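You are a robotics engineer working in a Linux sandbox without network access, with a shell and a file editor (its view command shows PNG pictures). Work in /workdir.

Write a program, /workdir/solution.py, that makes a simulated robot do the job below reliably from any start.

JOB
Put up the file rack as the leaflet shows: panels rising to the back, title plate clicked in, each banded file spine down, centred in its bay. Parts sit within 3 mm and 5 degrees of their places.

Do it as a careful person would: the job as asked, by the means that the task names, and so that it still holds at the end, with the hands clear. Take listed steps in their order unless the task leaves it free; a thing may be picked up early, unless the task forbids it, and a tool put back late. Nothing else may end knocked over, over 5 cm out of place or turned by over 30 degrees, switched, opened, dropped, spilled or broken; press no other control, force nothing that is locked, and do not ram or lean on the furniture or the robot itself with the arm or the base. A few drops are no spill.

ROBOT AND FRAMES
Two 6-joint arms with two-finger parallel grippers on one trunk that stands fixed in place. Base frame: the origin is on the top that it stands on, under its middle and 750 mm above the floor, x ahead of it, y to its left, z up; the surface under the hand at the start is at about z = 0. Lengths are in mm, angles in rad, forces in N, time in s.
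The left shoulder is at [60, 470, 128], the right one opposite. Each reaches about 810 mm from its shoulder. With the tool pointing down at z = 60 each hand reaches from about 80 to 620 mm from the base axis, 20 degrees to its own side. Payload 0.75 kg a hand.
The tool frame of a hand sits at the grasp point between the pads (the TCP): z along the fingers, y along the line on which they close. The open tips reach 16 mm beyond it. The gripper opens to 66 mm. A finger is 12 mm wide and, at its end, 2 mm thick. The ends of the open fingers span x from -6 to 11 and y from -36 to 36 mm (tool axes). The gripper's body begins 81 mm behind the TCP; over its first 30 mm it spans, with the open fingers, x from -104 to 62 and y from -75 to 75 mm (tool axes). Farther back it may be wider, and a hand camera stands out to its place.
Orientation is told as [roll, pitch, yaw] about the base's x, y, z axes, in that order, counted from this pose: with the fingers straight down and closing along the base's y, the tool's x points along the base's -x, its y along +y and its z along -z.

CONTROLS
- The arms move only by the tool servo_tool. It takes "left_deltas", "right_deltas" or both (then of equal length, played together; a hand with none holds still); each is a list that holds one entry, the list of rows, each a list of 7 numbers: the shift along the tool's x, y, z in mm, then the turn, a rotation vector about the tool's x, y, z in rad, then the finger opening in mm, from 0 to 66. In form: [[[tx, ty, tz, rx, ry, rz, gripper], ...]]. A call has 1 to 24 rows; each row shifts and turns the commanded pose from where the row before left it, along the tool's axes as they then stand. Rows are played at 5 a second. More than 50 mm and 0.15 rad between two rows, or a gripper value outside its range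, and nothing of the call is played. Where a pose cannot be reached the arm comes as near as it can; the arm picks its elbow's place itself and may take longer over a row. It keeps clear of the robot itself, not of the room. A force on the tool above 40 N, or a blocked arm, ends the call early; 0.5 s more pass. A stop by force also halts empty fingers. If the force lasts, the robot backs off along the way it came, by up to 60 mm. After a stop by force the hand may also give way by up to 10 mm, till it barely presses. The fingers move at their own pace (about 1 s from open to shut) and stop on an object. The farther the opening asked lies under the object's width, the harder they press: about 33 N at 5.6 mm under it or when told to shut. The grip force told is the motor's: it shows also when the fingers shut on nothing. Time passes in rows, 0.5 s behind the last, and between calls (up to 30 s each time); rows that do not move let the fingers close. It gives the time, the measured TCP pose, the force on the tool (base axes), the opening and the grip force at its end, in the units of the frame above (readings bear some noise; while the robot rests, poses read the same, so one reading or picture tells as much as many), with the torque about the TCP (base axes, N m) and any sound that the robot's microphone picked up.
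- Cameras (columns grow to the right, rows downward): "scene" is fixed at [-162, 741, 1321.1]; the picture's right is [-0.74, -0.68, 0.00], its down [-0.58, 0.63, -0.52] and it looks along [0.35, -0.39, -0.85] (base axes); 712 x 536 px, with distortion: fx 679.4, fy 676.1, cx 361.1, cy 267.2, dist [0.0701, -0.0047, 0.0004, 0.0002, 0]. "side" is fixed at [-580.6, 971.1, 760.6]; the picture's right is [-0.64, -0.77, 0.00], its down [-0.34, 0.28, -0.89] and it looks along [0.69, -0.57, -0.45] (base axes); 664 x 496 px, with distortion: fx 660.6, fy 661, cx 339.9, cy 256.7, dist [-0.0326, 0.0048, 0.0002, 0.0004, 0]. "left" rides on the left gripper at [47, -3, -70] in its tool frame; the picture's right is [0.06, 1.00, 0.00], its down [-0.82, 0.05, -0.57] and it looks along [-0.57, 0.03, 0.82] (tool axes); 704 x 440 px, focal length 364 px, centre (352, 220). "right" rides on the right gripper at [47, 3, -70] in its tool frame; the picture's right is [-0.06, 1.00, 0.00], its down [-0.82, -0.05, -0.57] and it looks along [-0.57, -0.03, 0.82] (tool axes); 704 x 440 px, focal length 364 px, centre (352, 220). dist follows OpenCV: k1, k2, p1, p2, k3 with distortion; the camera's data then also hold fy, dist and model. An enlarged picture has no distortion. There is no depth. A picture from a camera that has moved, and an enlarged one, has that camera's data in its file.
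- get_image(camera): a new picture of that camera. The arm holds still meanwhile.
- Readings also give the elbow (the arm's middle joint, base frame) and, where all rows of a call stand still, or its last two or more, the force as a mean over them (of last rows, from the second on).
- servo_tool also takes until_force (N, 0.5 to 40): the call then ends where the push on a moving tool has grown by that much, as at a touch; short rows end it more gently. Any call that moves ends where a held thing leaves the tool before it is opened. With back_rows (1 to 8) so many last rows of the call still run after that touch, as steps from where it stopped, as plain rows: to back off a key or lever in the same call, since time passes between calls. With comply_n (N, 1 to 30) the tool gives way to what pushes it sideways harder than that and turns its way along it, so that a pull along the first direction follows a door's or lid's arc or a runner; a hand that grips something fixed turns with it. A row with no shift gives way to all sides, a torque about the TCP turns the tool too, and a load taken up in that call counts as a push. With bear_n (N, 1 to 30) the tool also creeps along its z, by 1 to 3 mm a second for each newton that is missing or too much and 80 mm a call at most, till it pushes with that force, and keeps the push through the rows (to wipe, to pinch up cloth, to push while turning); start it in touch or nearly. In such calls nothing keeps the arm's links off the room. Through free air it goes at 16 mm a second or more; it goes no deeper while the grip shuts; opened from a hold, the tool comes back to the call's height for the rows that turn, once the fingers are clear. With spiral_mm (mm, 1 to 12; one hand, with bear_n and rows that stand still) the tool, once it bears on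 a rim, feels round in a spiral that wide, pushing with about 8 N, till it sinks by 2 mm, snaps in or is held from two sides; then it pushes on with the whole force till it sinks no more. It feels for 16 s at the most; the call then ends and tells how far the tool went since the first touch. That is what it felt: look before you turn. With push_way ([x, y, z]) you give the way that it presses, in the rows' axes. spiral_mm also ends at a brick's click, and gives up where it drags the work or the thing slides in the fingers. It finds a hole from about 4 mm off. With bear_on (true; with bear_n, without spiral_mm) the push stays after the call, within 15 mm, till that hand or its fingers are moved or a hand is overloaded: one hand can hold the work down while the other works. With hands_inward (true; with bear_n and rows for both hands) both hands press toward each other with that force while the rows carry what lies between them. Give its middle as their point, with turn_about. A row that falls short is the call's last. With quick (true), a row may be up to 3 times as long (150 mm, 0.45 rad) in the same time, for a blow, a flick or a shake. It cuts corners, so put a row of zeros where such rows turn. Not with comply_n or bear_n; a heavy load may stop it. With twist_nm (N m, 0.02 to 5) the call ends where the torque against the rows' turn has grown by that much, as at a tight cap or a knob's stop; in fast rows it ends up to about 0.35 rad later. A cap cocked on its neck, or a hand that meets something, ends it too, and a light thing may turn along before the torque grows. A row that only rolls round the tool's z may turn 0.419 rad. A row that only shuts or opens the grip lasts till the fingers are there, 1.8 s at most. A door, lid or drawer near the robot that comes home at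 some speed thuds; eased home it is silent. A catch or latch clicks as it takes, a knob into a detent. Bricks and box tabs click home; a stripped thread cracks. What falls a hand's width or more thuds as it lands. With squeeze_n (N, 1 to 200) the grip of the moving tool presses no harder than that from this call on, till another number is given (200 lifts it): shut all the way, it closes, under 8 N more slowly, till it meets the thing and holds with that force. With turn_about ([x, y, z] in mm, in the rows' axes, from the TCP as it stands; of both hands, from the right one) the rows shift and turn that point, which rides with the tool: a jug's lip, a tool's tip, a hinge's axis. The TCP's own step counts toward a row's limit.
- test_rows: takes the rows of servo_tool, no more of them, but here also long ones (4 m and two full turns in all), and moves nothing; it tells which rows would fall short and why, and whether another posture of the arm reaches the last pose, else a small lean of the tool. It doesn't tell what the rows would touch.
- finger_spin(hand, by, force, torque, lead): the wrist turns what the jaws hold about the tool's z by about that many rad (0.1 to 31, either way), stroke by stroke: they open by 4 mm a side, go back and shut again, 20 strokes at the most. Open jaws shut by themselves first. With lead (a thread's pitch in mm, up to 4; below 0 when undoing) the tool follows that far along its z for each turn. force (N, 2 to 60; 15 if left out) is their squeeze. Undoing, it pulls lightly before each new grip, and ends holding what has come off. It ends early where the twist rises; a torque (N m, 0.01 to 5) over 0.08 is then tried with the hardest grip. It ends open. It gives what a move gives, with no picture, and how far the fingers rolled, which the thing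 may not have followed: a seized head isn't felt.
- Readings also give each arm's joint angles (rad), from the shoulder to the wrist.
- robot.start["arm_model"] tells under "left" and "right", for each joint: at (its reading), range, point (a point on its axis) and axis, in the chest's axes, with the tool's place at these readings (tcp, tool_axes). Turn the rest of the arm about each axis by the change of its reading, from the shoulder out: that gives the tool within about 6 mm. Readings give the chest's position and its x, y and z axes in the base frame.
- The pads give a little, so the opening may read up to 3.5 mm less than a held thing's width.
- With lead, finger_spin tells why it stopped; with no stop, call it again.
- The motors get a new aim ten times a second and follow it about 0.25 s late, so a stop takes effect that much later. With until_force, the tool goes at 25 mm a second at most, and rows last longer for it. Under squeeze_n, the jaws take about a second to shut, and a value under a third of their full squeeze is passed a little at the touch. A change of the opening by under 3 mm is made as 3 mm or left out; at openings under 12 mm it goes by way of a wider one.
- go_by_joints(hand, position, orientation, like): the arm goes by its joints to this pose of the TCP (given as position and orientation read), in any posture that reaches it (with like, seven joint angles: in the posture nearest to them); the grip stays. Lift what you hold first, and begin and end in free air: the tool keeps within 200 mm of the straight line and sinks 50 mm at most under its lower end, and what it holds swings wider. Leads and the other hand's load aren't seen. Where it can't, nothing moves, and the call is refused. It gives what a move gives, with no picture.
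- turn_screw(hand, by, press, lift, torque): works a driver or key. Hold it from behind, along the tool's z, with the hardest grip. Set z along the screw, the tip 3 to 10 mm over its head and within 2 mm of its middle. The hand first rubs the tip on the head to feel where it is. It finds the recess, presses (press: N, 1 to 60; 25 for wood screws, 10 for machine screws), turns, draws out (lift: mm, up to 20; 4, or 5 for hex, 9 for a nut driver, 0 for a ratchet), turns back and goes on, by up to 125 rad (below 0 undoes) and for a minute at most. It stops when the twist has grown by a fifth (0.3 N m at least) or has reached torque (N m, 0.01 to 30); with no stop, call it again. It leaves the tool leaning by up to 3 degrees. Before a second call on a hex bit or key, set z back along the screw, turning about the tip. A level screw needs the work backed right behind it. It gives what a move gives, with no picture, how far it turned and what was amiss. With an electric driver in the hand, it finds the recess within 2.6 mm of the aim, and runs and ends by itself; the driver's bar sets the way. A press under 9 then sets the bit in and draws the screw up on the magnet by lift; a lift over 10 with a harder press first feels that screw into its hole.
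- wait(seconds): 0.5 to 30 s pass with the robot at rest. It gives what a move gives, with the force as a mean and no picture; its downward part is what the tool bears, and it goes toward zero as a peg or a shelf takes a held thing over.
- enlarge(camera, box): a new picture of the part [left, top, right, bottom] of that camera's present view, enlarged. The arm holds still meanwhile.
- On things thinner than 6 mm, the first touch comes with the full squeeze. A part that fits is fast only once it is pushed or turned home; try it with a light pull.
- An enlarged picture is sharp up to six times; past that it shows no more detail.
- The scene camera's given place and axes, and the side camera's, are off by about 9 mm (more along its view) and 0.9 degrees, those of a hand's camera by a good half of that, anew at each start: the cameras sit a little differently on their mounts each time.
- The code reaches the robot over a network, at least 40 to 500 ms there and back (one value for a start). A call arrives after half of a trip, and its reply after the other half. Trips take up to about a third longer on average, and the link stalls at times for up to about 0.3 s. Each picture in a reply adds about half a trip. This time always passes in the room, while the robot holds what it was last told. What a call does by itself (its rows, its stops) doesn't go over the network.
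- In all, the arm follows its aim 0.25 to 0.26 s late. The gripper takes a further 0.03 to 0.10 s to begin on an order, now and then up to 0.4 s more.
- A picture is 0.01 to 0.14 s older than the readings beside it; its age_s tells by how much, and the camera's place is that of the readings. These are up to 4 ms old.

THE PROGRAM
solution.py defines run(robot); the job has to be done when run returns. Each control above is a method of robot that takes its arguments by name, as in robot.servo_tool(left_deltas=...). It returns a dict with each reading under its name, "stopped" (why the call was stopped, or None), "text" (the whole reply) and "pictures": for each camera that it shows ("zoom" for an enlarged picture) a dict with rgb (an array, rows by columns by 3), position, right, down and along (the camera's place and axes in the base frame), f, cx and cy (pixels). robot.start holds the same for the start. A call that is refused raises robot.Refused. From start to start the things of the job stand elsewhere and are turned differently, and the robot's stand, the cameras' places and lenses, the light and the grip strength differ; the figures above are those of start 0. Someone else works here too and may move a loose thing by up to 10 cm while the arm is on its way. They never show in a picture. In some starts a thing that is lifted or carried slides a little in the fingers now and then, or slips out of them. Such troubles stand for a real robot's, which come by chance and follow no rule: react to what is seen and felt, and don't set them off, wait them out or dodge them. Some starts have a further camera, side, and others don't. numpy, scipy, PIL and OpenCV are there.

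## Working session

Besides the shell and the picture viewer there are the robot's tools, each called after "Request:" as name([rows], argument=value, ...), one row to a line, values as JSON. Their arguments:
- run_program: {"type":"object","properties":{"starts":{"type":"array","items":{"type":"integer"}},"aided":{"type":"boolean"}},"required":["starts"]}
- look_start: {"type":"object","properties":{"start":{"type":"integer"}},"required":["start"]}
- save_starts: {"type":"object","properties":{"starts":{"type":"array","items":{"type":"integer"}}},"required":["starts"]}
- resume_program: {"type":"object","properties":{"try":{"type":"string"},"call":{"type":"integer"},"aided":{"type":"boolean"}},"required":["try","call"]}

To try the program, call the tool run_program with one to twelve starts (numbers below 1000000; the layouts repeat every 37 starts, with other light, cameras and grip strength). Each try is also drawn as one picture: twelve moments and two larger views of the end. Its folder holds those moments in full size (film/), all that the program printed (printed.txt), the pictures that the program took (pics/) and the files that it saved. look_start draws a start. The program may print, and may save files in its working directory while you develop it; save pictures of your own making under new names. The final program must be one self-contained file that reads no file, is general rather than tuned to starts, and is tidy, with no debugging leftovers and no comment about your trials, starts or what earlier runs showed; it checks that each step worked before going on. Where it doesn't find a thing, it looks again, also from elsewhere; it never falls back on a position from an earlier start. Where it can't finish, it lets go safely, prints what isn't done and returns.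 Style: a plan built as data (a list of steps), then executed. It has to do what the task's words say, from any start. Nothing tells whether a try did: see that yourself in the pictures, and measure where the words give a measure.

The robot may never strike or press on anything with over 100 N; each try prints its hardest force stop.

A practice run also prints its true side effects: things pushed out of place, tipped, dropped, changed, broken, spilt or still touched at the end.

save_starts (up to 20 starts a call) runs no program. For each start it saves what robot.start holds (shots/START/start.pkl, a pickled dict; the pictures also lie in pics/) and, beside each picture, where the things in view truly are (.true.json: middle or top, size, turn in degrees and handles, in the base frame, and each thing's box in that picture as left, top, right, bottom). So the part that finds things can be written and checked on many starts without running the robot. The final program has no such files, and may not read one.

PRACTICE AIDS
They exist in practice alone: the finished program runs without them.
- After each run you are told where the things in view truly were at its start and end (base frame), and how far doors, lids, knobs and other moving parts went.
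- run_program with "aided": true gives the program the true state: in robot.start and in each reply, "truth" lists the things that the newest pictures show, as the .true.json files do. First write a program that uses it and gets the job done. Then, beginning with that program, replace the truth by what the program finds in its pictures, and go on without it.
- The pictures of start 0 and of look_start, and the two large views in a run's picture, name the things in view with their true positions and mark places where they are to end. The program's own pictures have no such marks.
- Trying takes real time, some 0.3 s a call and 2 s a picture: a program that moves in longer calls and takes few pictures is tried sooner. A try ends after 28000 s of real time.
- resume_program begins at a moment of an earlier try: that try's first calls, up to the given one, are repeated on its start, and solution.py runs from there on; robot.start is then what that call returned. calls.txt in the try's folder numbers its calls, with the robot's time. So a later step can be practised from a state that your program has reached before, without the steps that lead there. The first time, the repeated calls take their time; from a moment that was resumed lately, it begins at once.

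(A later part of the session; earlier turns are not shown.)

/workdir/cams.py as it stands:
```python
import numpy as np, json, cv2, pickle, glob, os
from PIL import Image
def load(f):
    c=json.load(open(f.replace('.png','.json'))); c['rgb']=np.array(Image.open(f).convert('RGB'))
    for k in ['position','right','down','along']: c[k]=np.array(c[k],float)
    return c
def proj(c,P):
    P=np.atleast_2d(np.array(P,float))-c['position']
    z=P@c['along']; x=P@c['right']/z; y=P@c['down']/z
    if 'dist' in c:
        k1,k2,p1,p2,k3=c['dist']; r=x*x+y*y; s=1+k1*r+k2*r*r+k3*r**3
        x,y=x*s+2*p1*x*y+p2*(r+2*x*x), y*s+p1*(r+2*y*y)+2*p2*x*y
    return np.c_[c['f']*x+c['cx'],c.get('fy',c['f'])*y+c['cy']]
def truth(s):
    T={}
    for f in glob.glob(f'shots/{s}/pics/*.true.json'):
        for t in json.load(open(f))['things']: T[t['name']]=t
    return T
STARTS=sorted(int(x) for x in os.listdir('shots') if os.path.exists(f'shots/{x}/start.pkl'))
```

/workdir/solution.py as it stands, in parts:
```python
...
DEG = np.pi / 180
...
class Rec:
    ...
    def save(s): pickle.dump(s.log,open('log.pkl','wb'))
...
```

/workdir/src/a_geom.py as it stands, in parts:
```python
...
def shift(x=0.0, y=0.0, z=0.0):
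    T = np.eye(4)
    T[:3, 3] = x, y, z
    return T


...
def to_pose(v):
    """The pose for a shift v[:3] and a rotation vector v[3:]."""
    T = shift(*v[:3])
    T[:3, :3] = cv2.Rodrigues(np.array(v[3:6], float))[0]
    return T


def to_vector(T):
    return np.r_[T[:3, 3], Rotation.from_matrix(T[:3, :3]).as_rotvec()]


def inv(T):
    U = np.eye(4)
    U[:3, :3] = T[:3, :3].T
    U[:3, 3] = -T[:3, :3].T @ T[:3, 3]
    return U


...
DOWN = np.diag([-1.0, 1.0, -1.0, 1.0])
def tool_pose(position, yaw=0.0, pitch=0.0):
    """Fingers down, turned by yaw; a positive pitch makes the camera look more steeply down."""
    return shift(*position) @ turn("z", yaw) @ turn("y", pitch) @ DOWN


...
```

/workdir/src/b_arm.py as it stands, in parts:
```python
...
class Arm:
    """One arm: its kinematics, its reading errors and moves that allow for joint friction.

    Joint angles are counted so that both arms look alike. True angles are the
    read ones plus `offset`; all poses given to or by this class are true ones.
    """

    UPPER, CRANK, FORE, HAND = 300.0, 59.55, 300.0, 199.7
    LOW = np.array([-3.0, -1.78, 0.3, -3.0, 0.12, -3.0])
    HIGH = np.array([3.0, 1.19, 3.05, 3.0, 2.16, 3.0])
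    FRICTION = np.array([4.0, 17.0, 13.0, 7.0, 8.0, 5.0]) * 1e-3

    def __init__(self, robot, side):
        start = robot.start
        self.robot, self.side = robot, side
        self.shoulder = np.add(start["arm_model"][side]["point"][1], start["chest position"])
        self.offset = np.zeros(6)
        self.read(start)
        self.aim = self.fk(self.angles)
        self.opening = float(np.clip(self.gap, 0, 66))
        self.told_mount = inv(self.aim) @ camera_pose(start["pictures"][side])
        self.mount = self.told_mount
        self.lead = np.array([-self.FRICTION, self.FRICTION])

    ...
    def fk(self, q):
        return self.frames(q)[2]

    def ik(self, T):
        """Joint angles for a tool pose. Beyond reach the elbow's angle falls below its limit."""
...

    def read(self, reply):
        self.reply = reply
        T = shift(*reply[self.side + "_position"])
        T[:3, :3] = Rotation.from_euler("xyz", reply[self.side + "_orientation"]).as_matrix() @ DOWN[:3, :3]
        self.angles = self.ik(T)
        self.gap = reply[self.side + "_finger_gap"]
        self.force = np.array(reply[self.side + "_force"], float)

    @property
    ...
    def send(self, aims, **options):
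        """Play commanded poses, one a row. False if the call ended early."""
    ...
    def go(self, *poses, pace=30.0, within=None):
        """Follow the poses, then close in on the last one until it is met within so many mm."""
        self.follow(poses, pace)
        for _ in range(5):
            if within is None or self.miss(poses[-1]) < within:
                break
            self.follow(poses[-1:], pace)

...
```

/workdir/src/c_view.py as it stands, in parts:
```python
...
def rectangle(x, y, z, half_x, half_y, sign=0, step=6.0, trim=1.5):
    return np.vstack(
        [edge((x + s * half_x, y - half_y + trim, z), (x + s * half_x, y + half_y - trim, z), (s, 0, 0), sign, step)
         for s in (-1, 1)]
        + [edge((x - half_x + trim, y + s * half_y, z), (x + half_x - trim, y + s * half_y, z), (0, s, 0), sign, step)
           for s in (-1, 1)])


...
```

Request:
run_program(starts=[2,4])

```text
start 2: the program ran to its end; ended at 291 s after 123 calls; force stops 0; side effects: none; picture: runs/009_start2/film.png
truly, at the start (base frame, mm): slotted rack base middle [320.0, 210.0, 14.0], turned -90.0 degrees; lowest rack panel middle [345.0, 486.0, 50.0], turned -90.0 degrees; low rack panel middle [345.0, 618.0, 60.0], turned -90.0 degrees; medium rack panel middle [345.0, 442.0, 70.0], turned -90.0 degrees; tall rack panel middle [345.0, 574.0, 80.0], turned -90.0 degrees; tallest rack panel middle [345.0, 536.0, 90.0], turned -90.0 degrees; blue banded file middle [381.0, -107.0, 126.0], turned -86.0 degrees; orange banded file middle [374.0, 1.0, 126.0], turned -86.0 degrees; purple banded file middle [385.0, -161.0, 126.0], turned -86.0 degrees; yellow banded file middle [378.0, -53.0, 126.0], turned -86.0 degrees; title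 plate middle [220.0, 530.0, 25.0], turned -90.0 degrees; dusting cloth middle [333.0, -418.0, 83.0], its own corners [[461.0, -401.0, 75.0], [450.0, -387.0, 80.0], [452.0, -384.0, 86.0], [452.0, -410.0, 91.0]], 27% lying open; black-spined folder cover middle [411.0, -442.0, 63.0], turned to -0.0 degrees (shut 0.0, open 182.0); sky-blue folder cover middle [433.0, -441.0, 71.0], turned to -0.0 degrees (shut 0.0, open 182.0); video adapter box flap middle [319.0, -672.0, 118.0], turned to 0.0 degrees (shut 0.0, open 165.0); sky-blue folder middle [439.0, -428.0, 68.0], turned -98.0 degrees
truly, at the end (base frame, mm): slotted rack base middle [320.0, 210.0, 14.0], turned -90.0 degrees; lowest rack panel middle [345.0, 486.0, 50.0], turned -90.0 degrees; low rack panel middle [345.0, 618.0, 60.0], turned -90.0 degrees; medium rack panel middle [345.0, 442.0, 70.0], turned -90.0 degrees; tall rack panel middle [345.0, 574.0, 80.0], turned -90.0 degrees; tallest rack panel middle [345.0, 536.0, 90.0], turned -90.0 degrees; blue banded file middle [381.0, -107.0, 126.0], turned -86.0 degrees; orange banded file middle [374.0, 1.0, 126.0], turned -86.0 degrees; purple banded file middle [385.0, -161.0, 126.0], turned -86.0 degrees; yellow banded file middle [378.0, -53.0, 126.0], turned -86.0 degrees; title plate middle [220.0, 530.0, 25.0], turned -90.0 degrees; dusting cloth middle [333.0, -418.0, 83.0], its own corners [[461.0, -401.0, 75.0], [450.0, -387.0, 80.0], [452.0, -384.0, 86.0], [452.0, -410.0, 91.0]], 27% lying open; sky-blue folder middle [439.0, -428.0, 68.0], turned -98.0 degrees; black-spined folder cover middle [411.0, -442.0, 63.0], turned to -0.0 degrees (shut 0.0, open 182.0); sky-blue folder cover middle [433.0, -441.0, 71.0], turned to -0.0 degrees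 (shut 0.0, open 182.0); black-spined folder middle [416.0, -429.0, 54.0], turned -98.0 degrees
truly, parts that move: black-spined folder cover turns from 0 (shut) to 182 (open) degrees: -0 at the start, -0 to -0 on the way, -0 at the end; sky-blue folder cover turns from 0 (shut) to 182 (open) degrees: -0 at the start, -0 to -0 on the way, -0 at the end; video adapter box flap turns from 0 (shut) to 165 (open) degrees: 0 at the start, 0 to 0 on the way, 0 at the end

start 4: the program ran to its end; ended at 286 s after 123 calls; force stops 0; side effects: none; picture: runs/009_start4/film.png
truly, at the start (base frame, mm): slotted rack base middle [320.0, 181.0, 14.0], turned -89.0 degrees; lowest rack panel middle [345.0, 486.0, 50.0], turned -90.0 degrees; low rack panel middle [345.0, 618.0, 60.0], turned -90.0 degrees; medium rack panel middle [345.0, 442.0, 70.0], turned -90.0 degrees; tall rack panel middle [345.0, 574.0, 80.0], turned -90.0 degrees; tallest rack panel middle [345.0, 536.0, 90.0], turned -90.0 degrees; blue banded file middle [380.0, -131.0, 126.0], turned -91.0 degrees; orange banded file middle [382.0, -23.0, 126.0], turned -91.0 degrees; purple banded file middle [378.0, -184.0, 126.0], turned -91.0 degrees; yellow banded file middle [381.0, -77.0, 126.0], turned -91.0 degrees; title plate middle [220.0, 530.0, 25.0], turned -90.0 degrees; dusting cloth middle [333.0, -418.0, 83.0], its own corners [[461.0, -401.0, 75.0], [450.0, -387.0, 80.0], [452.0, -384.0, 86.0], [452.0, -410.0, 91.0]], 27% lying open; black-spined folder cover middle [411.0, -442.0, 63.0], turned to -0.0 degrees (shut 0.0, open 182.0); sky-blue folder cover middle [433.0, -441.0, 71.0], turned to -0.0 degrees (shut 0.0, open 182.0); video adapter box flap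 middle [319.0, -672.0, 118.0], turned to 0.0 degrees (shut 0.0, open 165.0); sky-blue folder middle [439.0, -428.0, 68.0], turned -98.0 degrees
truly, at the end (base frame, mm): slotted rack base middle [320.0, 181.0, 14.0], turned -89.0 degrees; lowest rack panel middle [345.0, 486.0, 50.0], turned -90.0 degrees; low rack panel middle [345.0, 618.0, 60.0], turned -90.0 degrees; medium rack panel middle [345.0, 442.0, 70.0], turned -90.0 degrees; tall rack panel middle [345.0, 574.0, 80.0], turned -90.0 degrees; tallest rack panel middle [345.0, 536.0, 90.0], turned -90.0 degrees; blue banded file middle [380.0, -131.0, 126.0], turned -91.0 degrees; orange banded file middle [382.0, -23.0, 126.0], turned -91.0 degrees; purple banded file middle [378.0, -184.0, 126.0], turned -91.0 degrees; yellow banded file middle [381.0, -77.0, 126.0], turned -91.0 degrees; title plate middle [220.0, 530.0, 25.0], turned -90.0 degrees; dusting cloth middle [333.0, -418.0, 83.0], its own corners [[461.0, -401.0, 75.0], [450.0, -387.0, 80.0], [452.0, -384.0, 86.0], [452.0, -410.0, 91.0]], 27% lying open; sky-blue folder middle [439.0, -428.0, 68.0], turned -98.0 degrees; black-spined folder cover middle [411.0, -442.0, 63.0], turned to -0.0 degrees (shut 0.0, open 182.0); sky-blue folder cover middle [433.0, -441.0, 71.0], turned to -0.0 degrees (shut 0.0, open 182.0); black-spined folder middle [416.0, -429.0, 54.0], turned -98.0 degrees
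truly, parts that move: black-spined folder cover turns from 0 (shut) to 182 (open) degrees: -0 at the start, -0 to -0 on the way, -0 at the end; sky-blue folder cover turns from 0 (shut) to 182 (open) degrees: -0 at the start, -0 to -0 on the way, -0 at the end; video adapter box flap turns from 0 (shut) to 165 (open) degrees: 0 at the start, 0 to 0 on the way, 0 at the end
```

```bash
cd /workdir; python3 -c "import matplotlib; print(matplotlib.__version__)"; ls runs
```

```text
002_start1
004_start0
005_start2
006_start18
007_start2
008_start11
008_start14
008_start18
009_start2
009_start4Traceback (most recent call last):
  File "<string>", line 1, in <module>
    import matplotlib; print(matplotlib.__version__)
    ^^^^^^^^^^^^^^^^^
ModuleNotFoundError: No module named 'matplotlib'
```

```bash
cd /workdir; cat > plt.py <<'E'
import numpy as np, cv2
COL=[(200,0,0),(0,0,220),(0,150,0),(0,150,200),(150,0,150),(0,0,0)]
def panel(series,title='',W=300,H=220,line=False):
    im=np.full((H,W,3),255,np.uint8)
    X=np.concatenate([s[0] for s in series]);Y=np.concatenate([s[1] for s in series])
    x0,x1,y0,y1=X.min(),X.max()+1e-9,Y.min(),Y.max()+1e-9
    P=lambda x,y:(int(10+(x-x0)/(x1-x0)*(W-20)),int(H-10-(y-y0)/(y1-y0)*(H-35)))
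    cv2.line(im,P(x0,0),P(x1,0),(200,)*3);cv2.line(im,P(0,y0),P(0,y1),(200,)*3)
    for k,(x,y) in enumerate(series):
        for i in range(len(x)):
            cv2.circle(im,P(x[i],y[i]),2,COL[k%6],-1)
            if line and i: cv2.line(im,P(x[i-1],y[i-1]),P(x[i],y[i]),COL[k%6])
    cv2.putText(im,'%s x%.3g..%.3g y%.3g..%.3g'%(title,x0,x1,y0,y1),(3,14),0,.4,(0,0,0));cv2.rectangle(im,(0,0),(W-1,H-1),(0,0,0))
    return im
def grid(ims,cols,out='m.png'):
    while len(ims)%cols: ims.append(np.zeros_like(ims[0]))
    cv2.imwrite(out,np.vstack([np.hstack(ims[i:i+cols]) for i in range(0,len(ims),cols)]))
E
python3 - <<'E'
import pickle,numpy as np
from plt import *
ims=[]
for s,side in ((2,'left'),(4,'left'),(2,'right')):
    D=[d for d in pickle.load(open(f'runs/009_start{s}/id.pkl','rb')) if d[0]==side]
    for j in range(6):
        ims.append(panel([(np.array([d[2][j] for d in D if d[1]==n])*1e3,np.array([d[3][j] for d in D if d[1]==n])*1e3) for n in (3,14)],f'{s}{side[0]}{j}',260,230))
    print([round(d[4],1) for d in D[:6]])
grid(ims,6)
E
```

```text
[1.2, 3.4, 1.3, 3.4, 1.3, 3.4]
[1.2, 3.4, 1.2, 3.4, 1.2, 3.4]
[1.2, 3.4, 1.3, 3.4, 1.2, 3.5]
```

View /workdir/m.png

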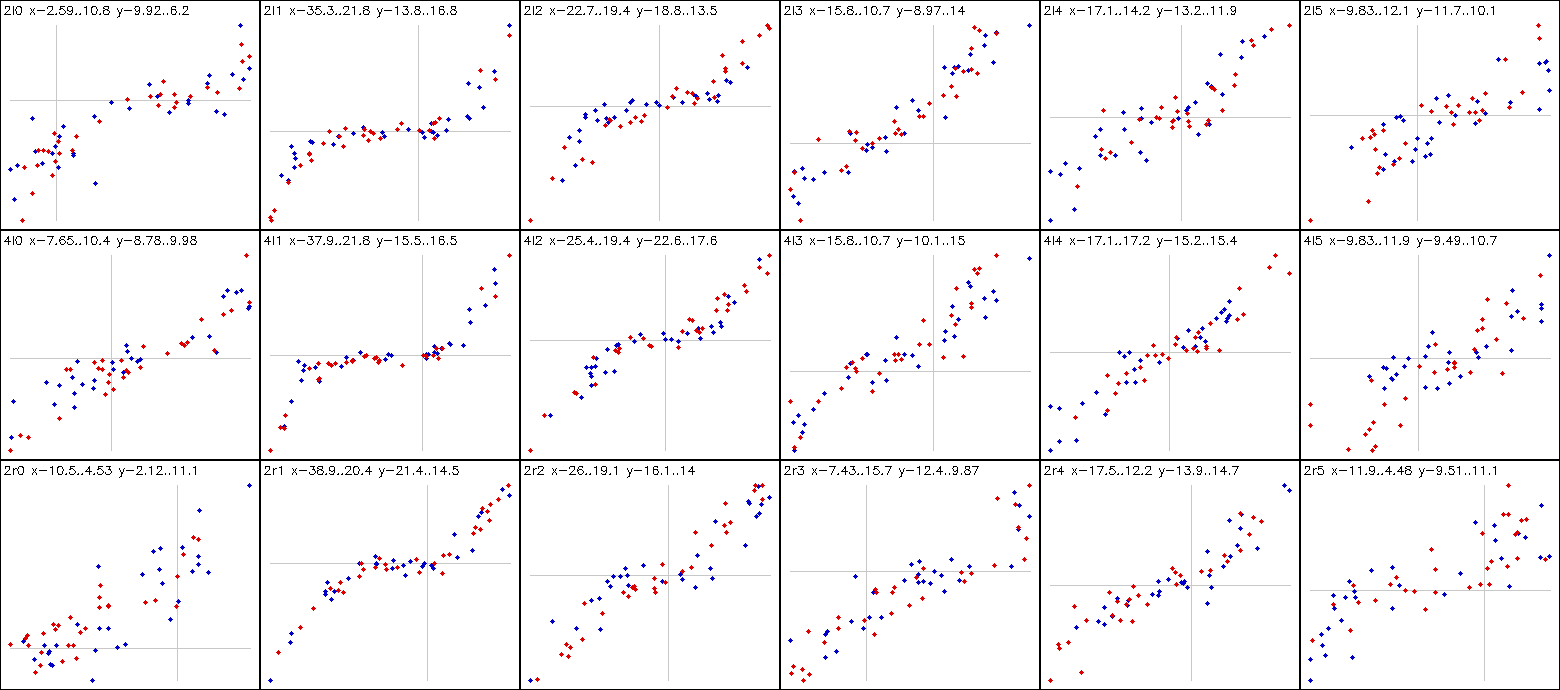

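```bash
cd /workdir; cat > dev.py <<'E'
import glob,pickle,json,os
src=''.join(open(f).read() for f in sorted(glob.glob('/workdir/src/[a-x]*.py')))
exec(compile(src,'src','exec'))
class Fake:
    Refused=RuntimeError
    def __init__(s,n): s.start=pickle.load(open(f'/workdir/shots/{n}/start.pkl','rb'))
E
python3 - <<'E'
from dev import *
for run,s,side in (('007_start2',2,'left'),('005_start2',2,'left'),('006_start18',18,'right')):
    a=Arm(Fake(s),side); log=pickle.load(open(f'runs/{run}/log.pkl','rb')); E=[];P=[]
    for l in log:
        r=l['r']
        if 'left_position' in r:
            a.read(r); q=np.delete(r[side+'_joint angles'],2); E.append(a.angles-q); P.append(a.fk(q)[:3,3]-r[side+'_position'])
    E=np.array(E)*1e3; print(E.mean(0),E.std(0),np.std(P,0),np.mean(P,0))
log=pickle.load(open(f'runs/007_start2/log.pkl','rb'));a=Arm(Fake(2),'left')
aim=None
for l in log[2:]:
    r=l['r']; a.read(r)
    if l['name']=='go_by_joints': aim=tool_pose([340,300,250],-1.57)
    if l['name']=='servo_tool':
        for row in l['args']['left_deltas'][0]: aim=aim@to_pose(row[:6])
    q=np.delete(r['left_joint angles'],2); print(l['n'],((a.ik(aim)-q)*1e3).round(0),((a.angles-q)*1e3).round(1),r['left_ft_torque'])
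E
```

```text
[-1356.63     0.54    -0.85    -3.74    -0.42  1782.71] [104.06   0.76   1.21   0.71   1.13 100.63] [ 0.25 66.53  0.27] [ -0.29 512.49  -0.02]
[-1069.46     0.36    -0.48  -101.05    -0.4   -546.44] [ 792.09    0.7     0.81  255.09    1.18 2144.25] [  0.22 231.86   0.23] [ -0.21 353.74   0.01]
[-0.28  0.17 -0.54 -0.87  0.03  0.65] [0.67 1.09 1.8  0.91 1.34 0.98] [0.2  0.2  0.28] [-0.21 -0.01 -0.2 ]
3 [-1087.     3.    -1.    -2.    -4.  2045.] [-1081.8    -0.7    -0.     -4.8    -1.   2042.1] [0.07, 0.19, 0.01]
4 [-1089.     2.    -3.    -2.    -4.  2047.] [-1085.7     0.5    -1.4    -4.1    -1.   2044.2] [0.05, 0.13, 0.03]
5 [-1089.     2.    -3.    -2.    -2.  2047.] [-1085.3     1.     -0.6    -4.6     0.5  2044.5] [0.05, 0.14, 0.01]
6 [-1089.     2.    -4.    -2.    -2.  2047.] [-1085.9     1.2     0.1    -2.9    -0.4  2044.1] [0.04, 0.12, -0.01]
7 [-1089.    -0.    -6.    -2.    -2.  2047.] [-1086.5    -0.1    -0.3    -3.9    -1.   2045.4] [0.04, 0.08, 0.04]
8 [-1091.    -2.    -6.    -2.     0.  2047.] [-1089.1     0.4    -0.1    -3.3     1.   2044.8] [0.02, 0.06, 0.03]
9 [-1091.    -4.    -6.    -2.     0.  2047.] [-1088.9     1.2    -0.5    -3.8    -0.5  2045. ] [-0.01, 0.03, 0.0]
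10 [-1397.     1.   -21.    -2.    -3.  1744.] [-1392.2     0.1    -0.3    -3.7    -1.4  1746.9] [0.13, 0.16, -0.02]
11 [-1399.    -3.   -15.    -2.    -2.  1743.] [-1396.5    -0.8     1.6    -4.     -2.2  1743.8] [0.12, 0.19, 0.0]
12 [-1399.    -3.   -15.    -2.    -2.  1743.] [-1395.9     0.6    -1.     -5.4    -0.9  1744.5] [0.09, 0.18, 0.0]
13 [-1399.    -3.   -14.    -2.     0.  1743.] [-1396.6     1.8    -2.5    -4.1     0.8  1745.6] [0.06, 0.13, -0.03]
14 [-1401.    -4.   -10.    -2.     0.  1743.] [-1398.8     0.9     0.4    -4.4    -1.   1745.5] [0.08, 0.1, -0.01]
15 [-1401.    -6.    -8.    -2.     2.  1743.] [-1399.9    -0.1     2.5    -3.1    -1.7  1744.2] [0.04, 0.06, -0.01]
16 [-1401.    -2.     3.    -2.    -7.  1743.] [-1400.7     0.     -0.8    -2.4    -1.   1743.4] [0.12, 0.12, -0.01]
17 [-1401.    -2.    -1.    -2.    -3.  1741.] [-1400.2     1.4    -1.7    -3.7    -0.   1742.2] [0.13, 0.16, 0.03]
18 [-1401.    -4.    -2.    -2.    -3.  1741.] [-1400.      0.3    -0.9    -4.3    -0.5  1742.4] [0.1, 0.14, -0.01]
19 [-1401.    -4.    -2.    -2.    -3.  1741.] [-1400.1    -0.3     2.4    -4.3    -3.2  1742.4] [0.08, 0.1, -0.02]
20 [-1398.    -2.    -7.    -2.    -1.  1743.] [-1399.4     0.2     0.4    -4.     -1.   1743. ] [0.06, 0.12, 0.0]
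21 [-1396.    -1.   -13.    -2.     1.  1746.] [-1398.9     0.6     0.1    -3.8    -1.2  1741.5] [0.04, 0.01, -0.02]
22 [-1389.    -3.   -17.    -2.     2.  1751.] [-1389.6     0.     -1.5    -2.8    -1.   1748.6] [-0.02, -0.02, 0.05]
23 [-1385.    -1.   -19.    -2.     4.  1757.] [-1384.3    -0.5     1.     -4.3    -2.2  1756.2] [-0.04, -0.04, 0.07]
24 [-1380.    -2.   -17.    -2.     6.  1761.] [-1381.6     0.9    -0.9    -3.7    -0.5  1758.8] [-0.12, -0.12, 0.01]
25 [-1376.    -0.   -18.    -2.     5.  1764.] [-1378.9     1.4    -2.     -3.7     1.1  1759.4] [-0.15, -0.18, 0.03]
26 [-1373.    -1.   -19.    -2.     7.  1769.] [-1374.9     0.6    -2.     -3.6     0.9  1765.5] [-0.1, -0.17, 0.03]
27 [-1375.    -5.   -13.    -2.     3.  1767.] [-1374.9     1.     -1.9    -3.6    -0.5  1765.4] [-0.17, -0.12, 0.02]
28 [-1377.    -9.    -7.    -2.     2.  1764.] [-1374.7     1.2    -2.2    -3.6    -0.4  1765.6] [-0.11, -0.1, -0.01]
29 [-1380.   -13.    -2.    -2.    -0.  1762.] [-1374.9     1.     -1.6    -3.6    -0.8  1765.4] [-0.04, -0.12, 0.01]
30 [-1383.   -17.     3.    -2.    -2.  1757.] [-1378.8    -0.1    -0.3    -4.3    -1.3  1759.7] [-0.02, 0.06, 0.0]
31 [-1387.   -20.     2.    -2.    -3.  1755.] [-1383.      0.1    -0.1    -3.8    -2.1  1757.3] [0.07, 0.14, -0.01]
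32 [-1393.   -24.     3.    -2.    -5.  1748.] [-1389.6    -0.3    -0.9    -3.5    -1.6  1750.6] [0.11, 0.1, 0.01]
33 [-1399.   -28.     3.    -2.    -3.  1743.] [-1395.7    -0.4     0.4    -3.8     1.1  1744.5] [0.15, 0.19, -0.05]
34 [-1403.   -31.     1.    -2.    -4.  1739.] [-1400.1     0.5    -1.1    -4.3    -0.7  1740.2] [0.13, 0.17, 0.03]
35 [-1408.   -34.     3.    -2.    -4.  1732.] [-1406.1     0.8    -1.     -2.6     1.   1732.8] [0.16, 0.14, -0.01]
36 [-1408.   -35.    -4.    -2.     1.  1732.] [-1405.7     0.7    -2.5    -4.      1.1  1733.4] [0.05, 0.08, 0.03]
37 [-1408.   -36.    -7.    -2.     5.  1732.] [-1405.9     0.4    -2.3    -4.      1.3  1733.3] [-0.15, -0.16, 0.01]
38 [-1408.   -37.   -11.    -2.     6.  1732.] [-1406.4    -1.     -0.2    -3.1    -1.4  1732.4] [-0.18, -0.13, 0.0]
39 [-1408.   -37.   -15.    -2.     8.  1732.] [-1405.8     1.5    -2.7    -4.9     1.2  1733.4] [-0.13, -0.15, -0.02]
40 [-1408.   -38.   -16.    -2.     6.  1732.] [-1406.      1.     -1.1    -4.6    -0.9  1735.1] [-0.14, -0.19, 0.0]
41 [-1408.   -39.   -20.    -2.     8.  1732.] [-1406.5    -0.2    -1.1    -3.7    -0.8  1734.4] [-0.14, -0.16, -0.04]
42 [-1408.   -38.   -17.    -2.     6.  1732.] [-1406.4     0.7    -0.     -3.9    -2.1  1734.5] [-0.12, -0.16, -0.01]
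43 [-1408.   -37.   -13.    -2.     1.  1732.] [-1406.4     0.8    -1.6    -3.9    -0.6  1734.5] [0.01, 0.0, -0.02]
44 [-1408.   -36.    -8.    -2.    -4.  1732.] [-1406.     -0.4    -0.2    -4.6    -0.4  1735.1] [0.11, 0.16, -0.04]
45 [-1408.   -33.    -5.    -2.    -3.  1732.] [-1406.3     0.5     0.5    -3.8    -2.2  1734.8] [0.13, 0.14, -0.04]
46 [-1408.   -31.    -1.    -2.    -4.  1732.] [-1406.3     0.9    -0.2    -3.9     0.6  1733.8] [0.16, 0.12, -0.02]
47 [-1408.   -30.    -0.    -2.    -4.  1732.] [-1406.6     1.3    -1.8    -2.8    -0.5  1734.3] [0.14, 0.18, 0.03]
48 [-1408.   -29.     3.    -2.    -6.  1732.] [-1405.9     1.     -1.1    -4.4    -0.2  1735.4] [0.13, 0.16, -0.01]
49 [-1408.   -28.     3.    -2.    -4.  1732.] [-1407.4     0.4    -1.4    -3.2     0.8  1733.7] [0.12, 0.15, -0.03]
50 [-1408.   -26.     1.    -2.    -4.  1732.] [-1406.8     1.3    -2.2    -3.2     1.7  1734.3] [0.13, 0.15, 0.0]
51 [-1408.   -25.    -0.    -2.    -3.  1732.] [-1406.9     1.8    -1.3    -3.2     0.3  1734.2] [0.13, 0.18, -0.04]
52 [-1352.     1.   -25.    -2.    11.  1787.] [-1353.8     0.4    -1.7    -3.5     0.9  1782.4] [-0.12, -0.13, 0.01]
53 [-1407.   -39.     7.    -2.    -8.  1732.] [-1403.7    -1.2    -0.2    -3.9    -1.2  1734.4] [0.14, 0.12, -0.04]
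54 [-1411.   -32.    -2.    -2.    -2.  1731.] [-1410.3     1.5    -2.4    -2.7     0.7  1729.5] [0.09, 0.08, 0.03]
55 [-1355.    -1.   -18.    -0.     6.  1787.] [-1358.      0.1    -0.4    -0.9    -1.   1782.1] [-0.14, -0.15, 0.02]
56 [-1409.   -39.     5.    -2.    -7.  1734.] [-1405.3     2.4    -3.3    -3.5     1.5  1737.7] [0.14, 0.12, -0.01]
57 [-1413.   -36.    -2.    -2.    -2.  1731.] [-1412.8     1.7    -2.6    -3.8     1.   1731.2] [-0.13, -0.14, 0.0]
```

```bash
cd /workdir; python3 - <<'E'
from dev import *
from cams import STARTS
D=[]
for s in STARTS:
    st=Fake(s).start
    for side in ('left','right'): D.append((side,st))
for run in ('007_start2','005_start2','006_start18','008_start18'):
    for l in pickle.load(open(f'runs/{run}/log.pkl','rb')):
        if 'left_position' in l['r']: D.append(('right' if '006' in run else 'left',l['r']))
st=Fake(2).start; print(st['arm_model']['left']); print(st['arm_model']['right']['axis'])
print(np.array([Fake(s).start['chest position'] for s in STARTS]).std(0))
A={s:Arm(Fake(2),s) for s in ('left','right')}
def res(v):
    o=[]
    for side,r in D:
        a=A[side]; a.UPPER,a.CRANK,a.FORE,a.HAND=v[:4]; a.shoulder=np.array([v[4],v[5]*(1 if side=='left' else -1),v[6]])
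        q=np.delete(r[side+'_joint angles'],2)*([-1,1,1,-1,1,-1] if side=='left' else 1)
        q=np.radians(np.round(np.degrees(q),1))
        T=a.fk(q); o.append(np.r_[T[:3,3]-r[side+'_position'],1e3*Rotation.from_matrix(T[:3,:3]@(Rotation.from_euler('xyz',r[side+'_orientation']).as_matrix()@DOWN[:3,:3]).T).as_rotvec()])
    return np.array(o)
v0=np.array([300,59.55,300,199.7,60,470,128.])
print(res(v0).mean(0),res(v0).std(0))
r=least_squares(lambda v:res(v)[:,:3].ravel(),v0); print(r.x,res(r.x).std(0), np.sqrt(np.diag(np.linalg.inv(r.jac.T@r.jac)))*.25)
r=least_squares(lambda v:res(np.r_[v,60,470,128])[:,:3].ravel(),v0[:4]); print(r.x,res(np.r_[r.x,60,470,128]).std(0))
E
```

```text
{'at': [0.0733, -0.26407, 0.0, 1.58022, -0.00122, 1.83417, 0.07138], 'range': [[-3.05433, 3.05433], [-1.81514, 1.22173], [0.0, 0.0], [0.03491, 3.10669], [-3.05433, 3.05433], [-1.8326, 2.19911], [-3.05433, 3.05433]], 'point': [[60.0, 470.0, -48.0], [60.0, 470.0, 0.0], [60.0, 470.0, 0.0], [39.3, 471.5, 305.2], [232.3, 457.3, 355.6], [328.8, 450.3, 380.7], [327.9, 450.4, 276.0]], 'axis': [[0.0, 0.0, -1.0], [0.0733, 0.9973, 0.0], [0.0, 0.0, 0.0], [0.0733, 0.9973, 0.0], [-0.9652, 0.0709, -0.2519], [0.073, 0.9973, 0.0011], [0.0086, -0.0017, 1.0]], 'slides': [False, False, False, False, False, False, False], 'tcp': [327.2, 450.6, 181.0], 'tool_axes': [[-1.0, 0.0008, 0.0078], [0.0009, 1.0, 0.0017], [-0.0078, 0.0017, -1.0]]}
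[[0.0, 0.0, 1.0], [-0.0007, 1.0, 0.0], [0.0, 0.0, 0.0], [-0.0007, 1.0, 0.0], [0.9486, 0.0007, 0.3164], [-0.0007, 1.0, -0.0001], [-0.0083, -0.0001, -1.0]]
[0.09 0.1  0.11]
[-0.06  0.02 -0.04 -0.09  0.74 -0.  ] [0.2  0.2  0.26 0.95 0.91 1.24]
[300.16  59.57 300.06 199.85  59.99 470.02 128.03] [0.2  0.19 0.26 0.95 0.91 1.24] [0.06 0.05 0.06 0.05 0.03 0.03 0.07]
[300.17  59.57 300.04 199.83] [0.2  0.19 0.26 0.95 0.91 1.24]
```

```bash
cd /workdir; python3 - <<'E'
import re
s=open('src/b_arm.py').read()
s=s.replace("300.0, 59.55, 300.0, 199.7","300.15, 59.57, 300.05, 199.83")
s=s.replace('''np.add(start["arm_model"][side]["point"][1], start["chest position"])''','''np.round(np.add(start["arm_model"][side]["point"][1], start["chest position"]))''')
old=s[s.index("    def read(self"):s.index("        self.gap = reply")]
new='''    def read(self, reply):
        """Take in a reply: the coarse joint readings are refined by the finer tool position."""
        self.reply = reply
        q = np.delete(reply[self.side + "_joint angles"], 2) * (1 if self.side == "right" else self.MIRROR)
        here = self.fk(q)[:3, 3]
        J = np.array([self.fk(q + d)[:3, 3] - here for d in np.eye(6) * 1e-4]).T / 1e-4
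        self.angles = q + J.T @ np.linalg.solve(J @ J.T + 1e4 * np.eye(3), reply[self.side + "_position"] - here)
'''
s=s.replace(old,new).replace("    FRICTION =","    MIRROR = np.array([-1, 1, 1, -1, 1, -1])\n    FRICTION =")
open('src/b_arm.py','w').write(s)
E
cat > e2.py <<'E'
def run(robot):
    rb=Rec(robot); rng=np.random.default_rng(1); D=[]
    for side,T in (('left',tool_pose((330,260,260),-90*DEG,-10*DEG)),('right',tool_pose((330,-330,330),0,-20*DEG))):
        a=Arm(rb,side); a.go(T,pace=25); q0=a.angles.copy()
        for k in range(60):
            n=3
            e=rng.uniform(-1,1,6)*Arm.FRICTION*1.7+np.clip(q0-a.angles,-.004,.004)+[0,-.008,0,0,0,0]
            q=a.angles.copy(); t=a.reply['time']
            a.send([a.fk(q+e)]*n)
            D.append((side,n,e,a.angles-q,a.reply['time']-t,a.force))
    pickle.dump(D,open('id.pkl','wb')); rb.save()
E
cat src/[a-x]*.py e2.py > solution.py
```

```text
(no output)
```

Request:
run_program(starts=[2])

```text
start 2: the program ran to its end; ended at 159 s after 123 calls; force stops 0; side effects: none; picture: runs/010_start2/film.png
truly, at the start (base frame, mm): slotted rack base middle [320.0, 210.0, 14.0], turned -90.0 degrees; lowest rack panel middle [345.0, 486.0, 50.0], turned -90.0 degrees; low rack panel middle [345.0, 618.0, 60.0], turned -90.0 degrees; medium rack panel middle [345.0, 442.0, 70.0], turned -90.0 degrees; tall rack panel middle [345.0, 574.0, 80.0], turned -90.0 degrees; tallest rack panel middle [345.0, 536.0, 90.0], turned -90.0 degrees; blue banded file middle [381.0, -107.0, 126.0], turned -86.0 degrees; orange banded file middle [374.0, 1.0, 126.0], turned -86.0 degrees; purple banded file middle [385.0, -161.0, 126.0], turned -86.0 degrees; yellow banded file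 middle [378.0, -53.0, 126.0], turned -86.0 degrees; title plate middle [220.0, 530.0, 25.0], turned -90.0 degrees; dusting cloth middle [333.0, -418.0, 83.0], its own corners [[461.0, -401.0, 75.0], [450.0, -387.0, 80.0], [452.0, -384.0, 86.0], [452.0, -410.0, 91.0]], 27% lying open; black-spined folder cover middle [411.0, -442.0, 63.0], turned to -0.0 degrees (shut 0.0, open 182.0); sky-blue folder cover middle [433.0, -441.0, 71.0], turned to -0.0 degrees (shut 0.0, open 182.0); video adapter box flap middle [319.0, -672.0, 118.0], turned to 0.0 degrees (shut 0.0, open 165.0); sky-blue folder middle [439.0, -428.0, 68.0], turned -98.0 degrees
truly, at the end (base frame, mm): slotted rack base middle [320.0, 210.0, 14.0], turned -90.0 degrees; lowest rack panel middle [345.0, 486.0, 50.0], turned -90.0 degrees; low rack panel middle [345.0, 618.0, 60.0], turned -90.0 degrees; medium rack panel middle [345.0, 442.0, 70.0], turned -90.0 degrees; tall rack panel middle [345.0, 574.0, 80.0], turned -90.0 degrees; tallest rack panel middle [345.0, 536.0, 90.0], turned -90.0 degrees; blue banded file middle [381.0, -107.0, 126.0], turned -86.0 degrees; orange banded file middle [374.0, 1.0, 126.0], turned -86.0 degrees; purple banded file middle [385.0, -161.0, 126.0], turned -86.0 degrees; yellow banded file middle [378.0, -53.0, 126.0], turned -86.0 degrees; title plate middle [220.0, 530.0, 25.0], turned -90.0 degrees; dusting cloth middle [333.0, -418.0, 83.0], its own corners [[461.0, -401.0, 75.0], [450.0, -387.0, 80.0], [452.0, -384.0, 86.0], [452.0, -410.0, 91.0]], 27% lying open; sky-blue folder middle [439.0, -428.0, 68.0], turned -98.0 degrees; black-spined folder cover middle [411.0, -442.0, 63.0], turned to -0.0 degrees (shut 0.0, open 182.0); sky-blue folder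 cover middle [433.0, -441.0, 71.0], turned to -0.0 degrees (shut 0.0, open 182.0); black-spined folder middle [416.0, -429.0, 54.0], turned -98.0 degrees
truly, parts that move: black-spined folder cover turns from 0 (shut) to 182 (open) degrees: -0 at the start, -0 to -0 on the way, -0 at the end; sky-blue folder cover turns from 0 (shut) to 182 (open) degrees: -0 at the start, -0 to -0 on the way, -0 at the end; video adapter box flap turns from 0 (shut) to 165 (open) degrees: 0 at the start, 0 to 0 on the way, 0 at the end
```

```bash
cd /workdir; python3 - <<'E'
import pickle,numpy as np
from plt import *
ims=[]
for s,side in ((2,'left'),(2,'right')):
    D=[d for d in pickle.load(open(f'runs/010_start{s}/id.pkl','rb')) if d[0]==side]
    for j in range(6):
        ims.append(panel([(np.array([d[2][j] for d in D[k:k+20]])*1e3,np.array([d[3][j] for d in D[k:k+20]])*1e3) for k in (0,20,40)],f'{s}{side[0]}{j}',260,260))
grid(ims,6)
E
```

```text
(no output)
```

View /workdir/m.png

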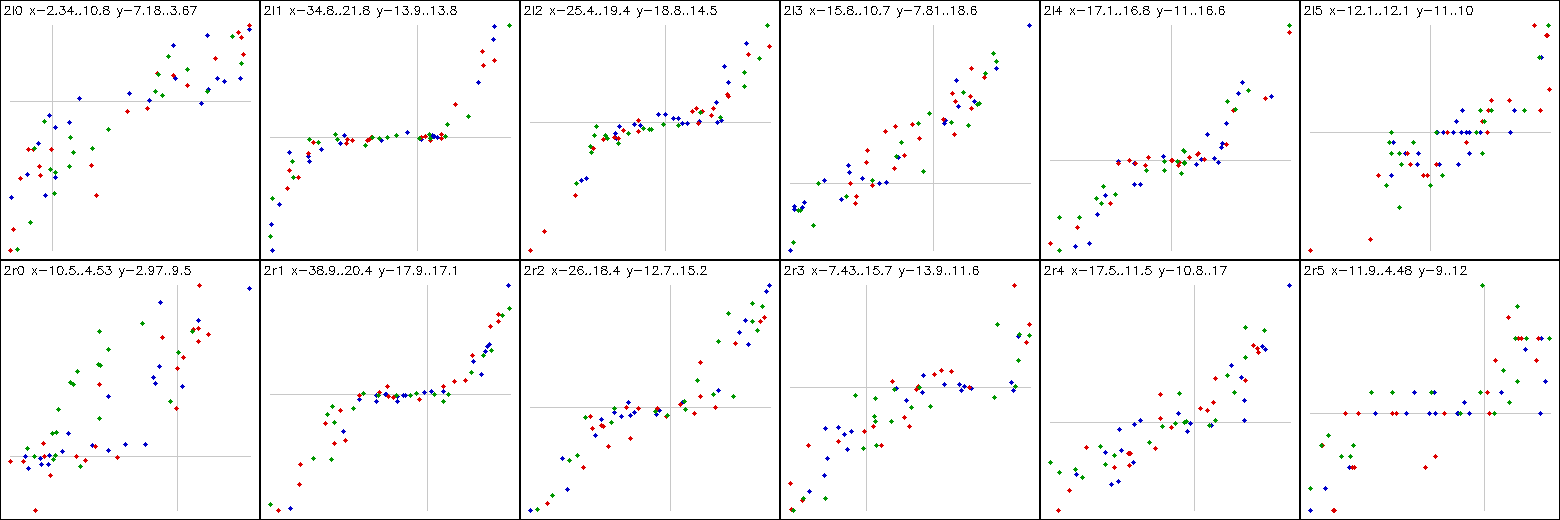

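```bash
cd /workdir; cat > t.py <<'E'
from dev import *
from plt import *
import sys
log=pickle.load(open(sys.argv[1]+'/log.pkl','rb'))
ims=[]
for side in ('left','right'):
    a=Arm(Fake(2),side); aim=a.aim; L=[];Tq=[];Q=[]
    for l in log:
        if side+'_deltas' not in l['args']: continue
        for row in l['args'][side+'_deltas'][0]: aim=aim@to_pose(row[:6])
        r=l['r']; a.read(r); T=a.fk(a.angles)
        J=np.array([np.r_[(a.fk(a.angles+d)-T)[:3,3]/1e3,to_vector(a.fk(a.angles+d)@inv(T))[3:]] for d in np.eye(6)*1e-5])/1e-5
        Tq.append(J@np.r_[r.get(side+'_mean force',r[side+'_force']),r[side+'_ft_torque']]); L.append(a.ik(aim)-a.angles); Q.append(a.angles)
    L=np.array(L)*1e3;Tq=np.array(Tq)
    ims+=[panel([(L[k:k+21,j],Tq[k:k+21,j]) for k in (0,21,42)],f'{side[0]}{j}',260,200) for j in range(6)]
    ims+=[panel([(np.arange(len(L)),L[:,j])],f'lead {side[0]}{j}',260,200,True) for j in range(6)]
grid(ims,6)
E
python3 t.py runs/010_start2
```

```text
(no output)
```

View /workdir/m.png

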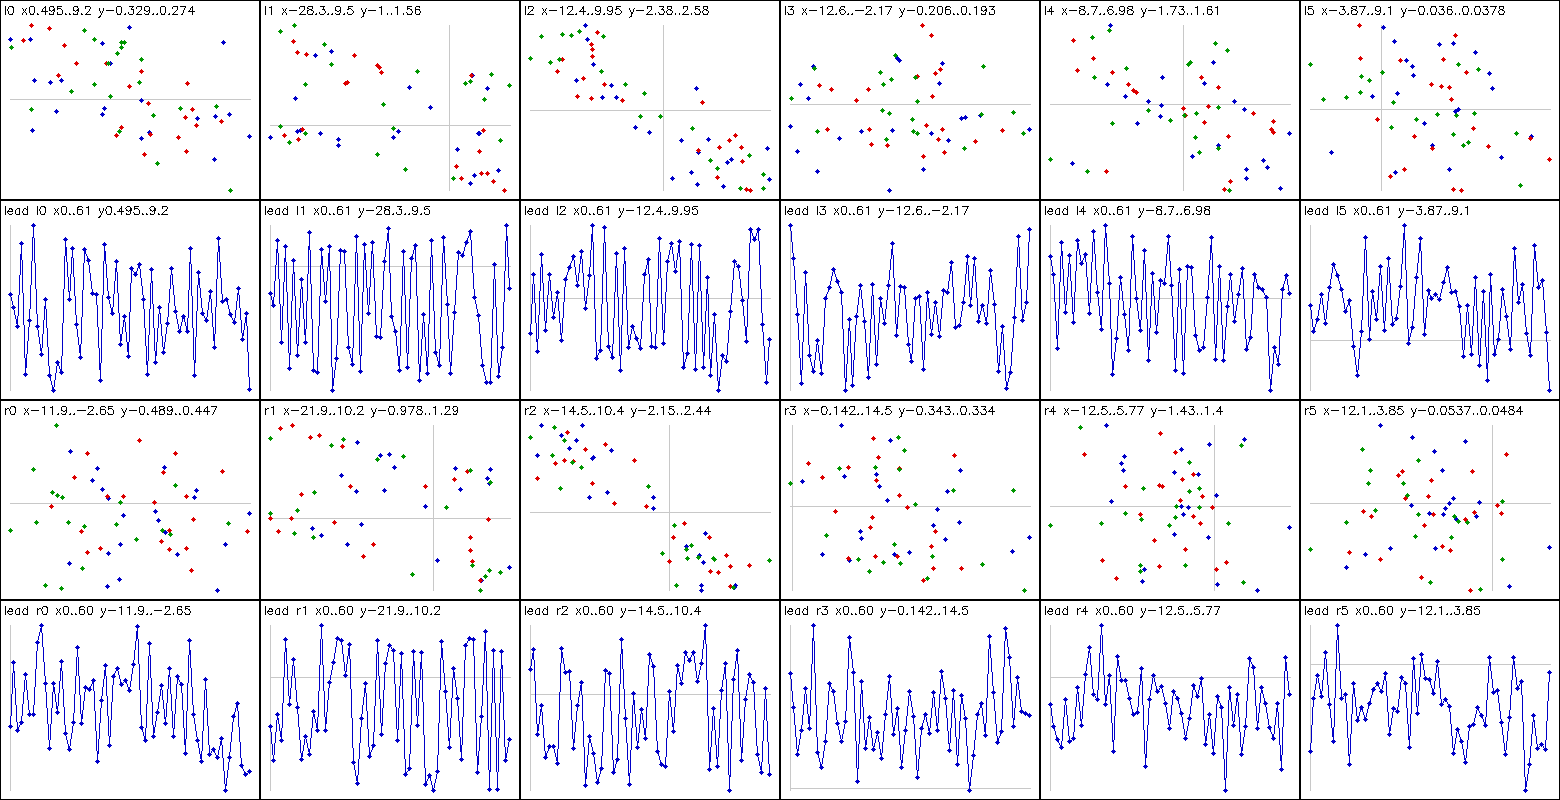

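```bash
cd /workdir; cat > t.py <<'E'
from dev import *
from plt import *
import sys
log=pickle.load(open(sys.argv[1]+'/log.pkl','rb'))
def leads(side,H):
    a=Arm(Fake(2),side); aim=a.aim; L=[];DQ=[]
    for l in log:
        if side+'_deltas' not in l['args']: continue
        D=np.eye(4)
        for row in l['args'][side+'_deltas'][0]:
            row=np.array(row[:6])
            if H=='round3': row=row.round(3)
            if H=='rotfirst': D=D@to_pose(np.r_[0,0,0,row[3:]])@shift(*row[:3])
            elif H=='half': D=D@to_pose(np.r_[0,0,0,row[3:]/2])@shift(*row[:3])@to_pose(np.r_[0,0,0,row[3:]/2])
            elif H=='euler': U=shift(*row[:3]); U[:3,:3]=Rotation.from_euler('xyz',row[3:]).as_matrix(); D=D@U
            else: D=D@to_pose(row)
        if H=='meas':
            M=a.fk(a.angles); C=inv(aim)@M; C[:3,3]=0; D=C@D@inv(C)
        aim=aim@D; q=a.angles; a.read(l['r']); L.append(a.ik(aim)-q); DQ.append(a.angles-q)
    return np.array(L)[2:]*1e3,np.array(DQ)[2:]*1e3
def fit(x,y):
    f=lambda v:v[3]*np.sign(x-v[0])*np.maximum(abs(x-v[0])-v[1],0)+v[2]*(x-v[0])-y
    r=least_squares(f,[np.median(x-y),np.std(x-y),.05,1]); return r.x,r.fun
for H in ('plain','round3','rotfirst','half','euler','meas'):
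    for side in ('left','right'):
        L,DQ=leads(side,H); F=[fit(L[:,j],DQ[:,j]) for j in range(6)]
        print(H,side,'res',np.array([f[1].std() for f in F]),'c',np.array([f[0][0] for f in F]).round(1),'b',np.array([f[0][1] for f in F]).round(1),'slope',np.array([f[0][3] for f in F]).round(1))
E
python3 t.py runs/010_start2
```

```text
plain left res [1.17 1.2  1.42 1.89 1.63 2.01] c [ 5.2 -8.9 -0.9 -9.  -0.8  2.6] b [ 6.5 15.6 10.7  2.9  5.5  6.3] slope [2.6 0.9 1.1 0.5 0.9 0.8]
plain right res [1.85 1.65 1.94 2.37 2.3  2.75] c [-8.7 -5.8 -3.5  7.5 -3.3 -4.3] b [ 1.9 11.3  7.9  2.6  0.8  1.4] slope [-0.1  0.8  0.8  1.   0.8  1.7]
round3 left res [1.15 1.24 1.49 2.03 1.58 2.16] c [ 4.5 -8.8 -2.  -8.4  0.4  2.1] b [ 6.4 15.7 10.9  1.9  5.6  6. ] slope [3.2 1.  1.1 0.6 0.9 0.6]
round3 right res [1.78 1.78 1.92 2.42 2.54 2.57] c [-7.6 -6.3 -1.9  4.2 -4.1 -1.4] b [ 0.6 11.  10.6  4.7  1.   0.5] slope [1.5 0.8 0.8 0.6 0.2 5.4]
rotfirst left res [1.54 3.81 4.38 2.03 2.46 2.58] c [-24.2 -73.3  60.7  -5.5   0.3 -26.1] b [ 0.4 36.6  2.6  1.1  6.6  7. ] slope [ 0.4  0.8  1.7  1.2  0.6 -0.5]
rotfirst right res [1.86 4.6  4.86 2.35 2.37 2.84] c [ -5.6 -22.9   6.5   6.    4.6  -1.8] b [ 3.  19.  24.1  5.3  2.1 10.5] slope [ 0.4  0.   0.5  0.8  0.4 -1. ]
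half left res [1.34 3.21 3.51 1.94 1.57 2.33] c [ -9.4 -41.7  33.1  -7.4  -0.9 -11.9] b [-0.9 27.7 16.4  2.8  4.3 13.8] slope [0.1 0.6 0.8 0.5 1.  2.8]
half right res [1.63 3.39 3.79 2.32 2.33 2.64] c [ -6.9 -15.2   0.2   6.6   0.6  -2.9] b [2.1 8.2 9.9 4.6 2.  2. ] slope [0.5 0.4 0.2 0.8 0.4 0.8]
euler left res [1.38 1.21 1.45 1.98 1.56 2.62] c [  7.9  -5.1  -5.1 -13.4   6.   -0.2] b [-1.8 15.6 11.1  2.8  5.9  4.6] slope [0.2 1.  1.1 0.4 0.9 0.1]
euler right res [1.57 1.65 1.88 2.65 2.26 3.03] c [-7.2 -5.7 -3.   4.5 -3.  -5.6] b [ 2.2 11.3  7.9  4.5  2.7  0.4] slope [0.5 0.8 0.8 0.5 0.4 2.9]
meas left res [2.49 3.92 5.72 6.08 5.15 3.98] c [  22.2  102.7  211.3 -160.4    7.4   80.1] b [  10.7   84.3  531.1  104.2   13.3 2098.5] slope [ 0.3  0.3  0.  -0.1 -0.2  2.6]src:119: RuntimeWarning: overflow encountered in matmul
/workdir/t.py:18: RuntimeWarning: overflow encountered in matmul
  M=a.fk(a.angles); C=inv(aim)@M; C[:3,3]=0; D=C@D@inv(C)
/workdir/t.py:19: RuntimeWarning: overflow encountered in matmul
  aim=aim@D; q=a.angles; a.read(l['r']); L.append(a.ik(aim)-q); DQ.append(a.angles-q)
/workdir/t.py:19: RuntimeWarning: invalid value encountered in matmul
  aim=aim@D; q=a.angles; a.read(l['r']); L.append(a.ik(aim)-q); DQ.append(a.angles-q)
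src:125: RuntimeWarning: invalid value encountered in matmul
/workdir/t.py:18: RuntimeWarning: invalid value encountered in matmul
  M=a.fk(a.angles); C=inv(aim)@M; C[:3,3]=0; D=C@D@inv(C)
Traceback (most recent call last):
  File "/workdir/t.py", line 26, in <module>
    L,DQ=leads(side,H); F=[fit(L[:,j],DQ[:,j]) for j in range(6)]
                           ~~~^^^^^^^^^^^^^^^^
  File "/workdir/t.py", line 23, in fit
    r=least_squares(f,[np.median(x-y),np.std(x-y),.05,1]); return r.x,r.fun
ValueError: Initial guess is outside of provided bounds
```

```bash
cd /workdir; cat > t.py <<'E'
from dev import *
from plt import *
import sys
log=pickle.load(open(sys.argv[1]+'/log.pkl','rb'))
ims=[]
for side in ('left','right'):
    a=Arm(Fake(2),side); aim=a.aim; L=[];DQ=[];DC=[]
    for l in log:
        if side+'_deltas' not in l['args']: continue
        c0=a.ik(aim)
        for row in l['args'][side+'_deltas'][0]: aim=aim@to_pose(row[:6])
        q=a.angles; a.read(l['r']); L.append(a.ik(aim)-q); DQ.append(a.angles-q); DC.append(a.ik(aim)-c0)
    L,DQ,DC=[np.array(x)[2:]*1e3 for x in (L,DQ,DC)]
    E=L-DQ
    for j in range(6):
        mv=abs(DQ[:,j])>2.5; t=np.arange(len(L))
        ims.append(panel([(t[m],E[m,j]) for m in (DQ[:,j]>2.5,DQ[:,j]<-2.5,~mv) if m.any()],f'{side[0]}{j}',260,260))
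    for j in (0,3,4,5):
        mv=abs(DQ[:,j])>2.5
        X=np.c_[np.ones(len(L)),np.sign(DQ[:,j]),np.arange(len(L))/60,DC/10][mv]
        c=np.linalg.lstsq(X,E[mv,j],rcond=None)[0]; print(side,j,mv.sum(),c,(X@c-E[mv,j]).std())
grid(ims,6)
E
python3 t.py runs/010_start2
```

```text
left 0 24 [ 4.82  0.06  0.92  2.89 -0.25 -0.2   0.05 -0.05 -0.22] 0.7708486496843809
left 3 42 [-9.62  0.53  1.31  0.01  0.08  0.23  1.46  0.15 -0.52] 1.7704726146187586
left 4 28 [ 0.84  1.99 -4.    0.33  0.19  0.14  0.51  1.43  0.37] 1.2616548484649353
left 5 25 [ 2.63 -1.25 -0.77 -0.36 -0.12  0.22  0.62 -0.    2.77] 1.6242951884438204
right 0 30 [-5.4  -3.27 -3.43  5.32  0.16 -0.86 -1.06  0.45 -1.82] 1.1305467652240029
right 3 34 [ 4.72 -0.44  3.42  0.28 -0.06  0.04  2.09 -0.17  1.05] 1.9406509099812712
right 4 40 [-2.31 -0.17 -3.   -0.16  0.23  0.49 -0.09  2.79  0.49] 2.1483738800725454
right 5 31 [-1.33 -1.25 -5.03 -1.68  0.24  0.18 -0.78  1.15  2.58] 2.133678228718624
```

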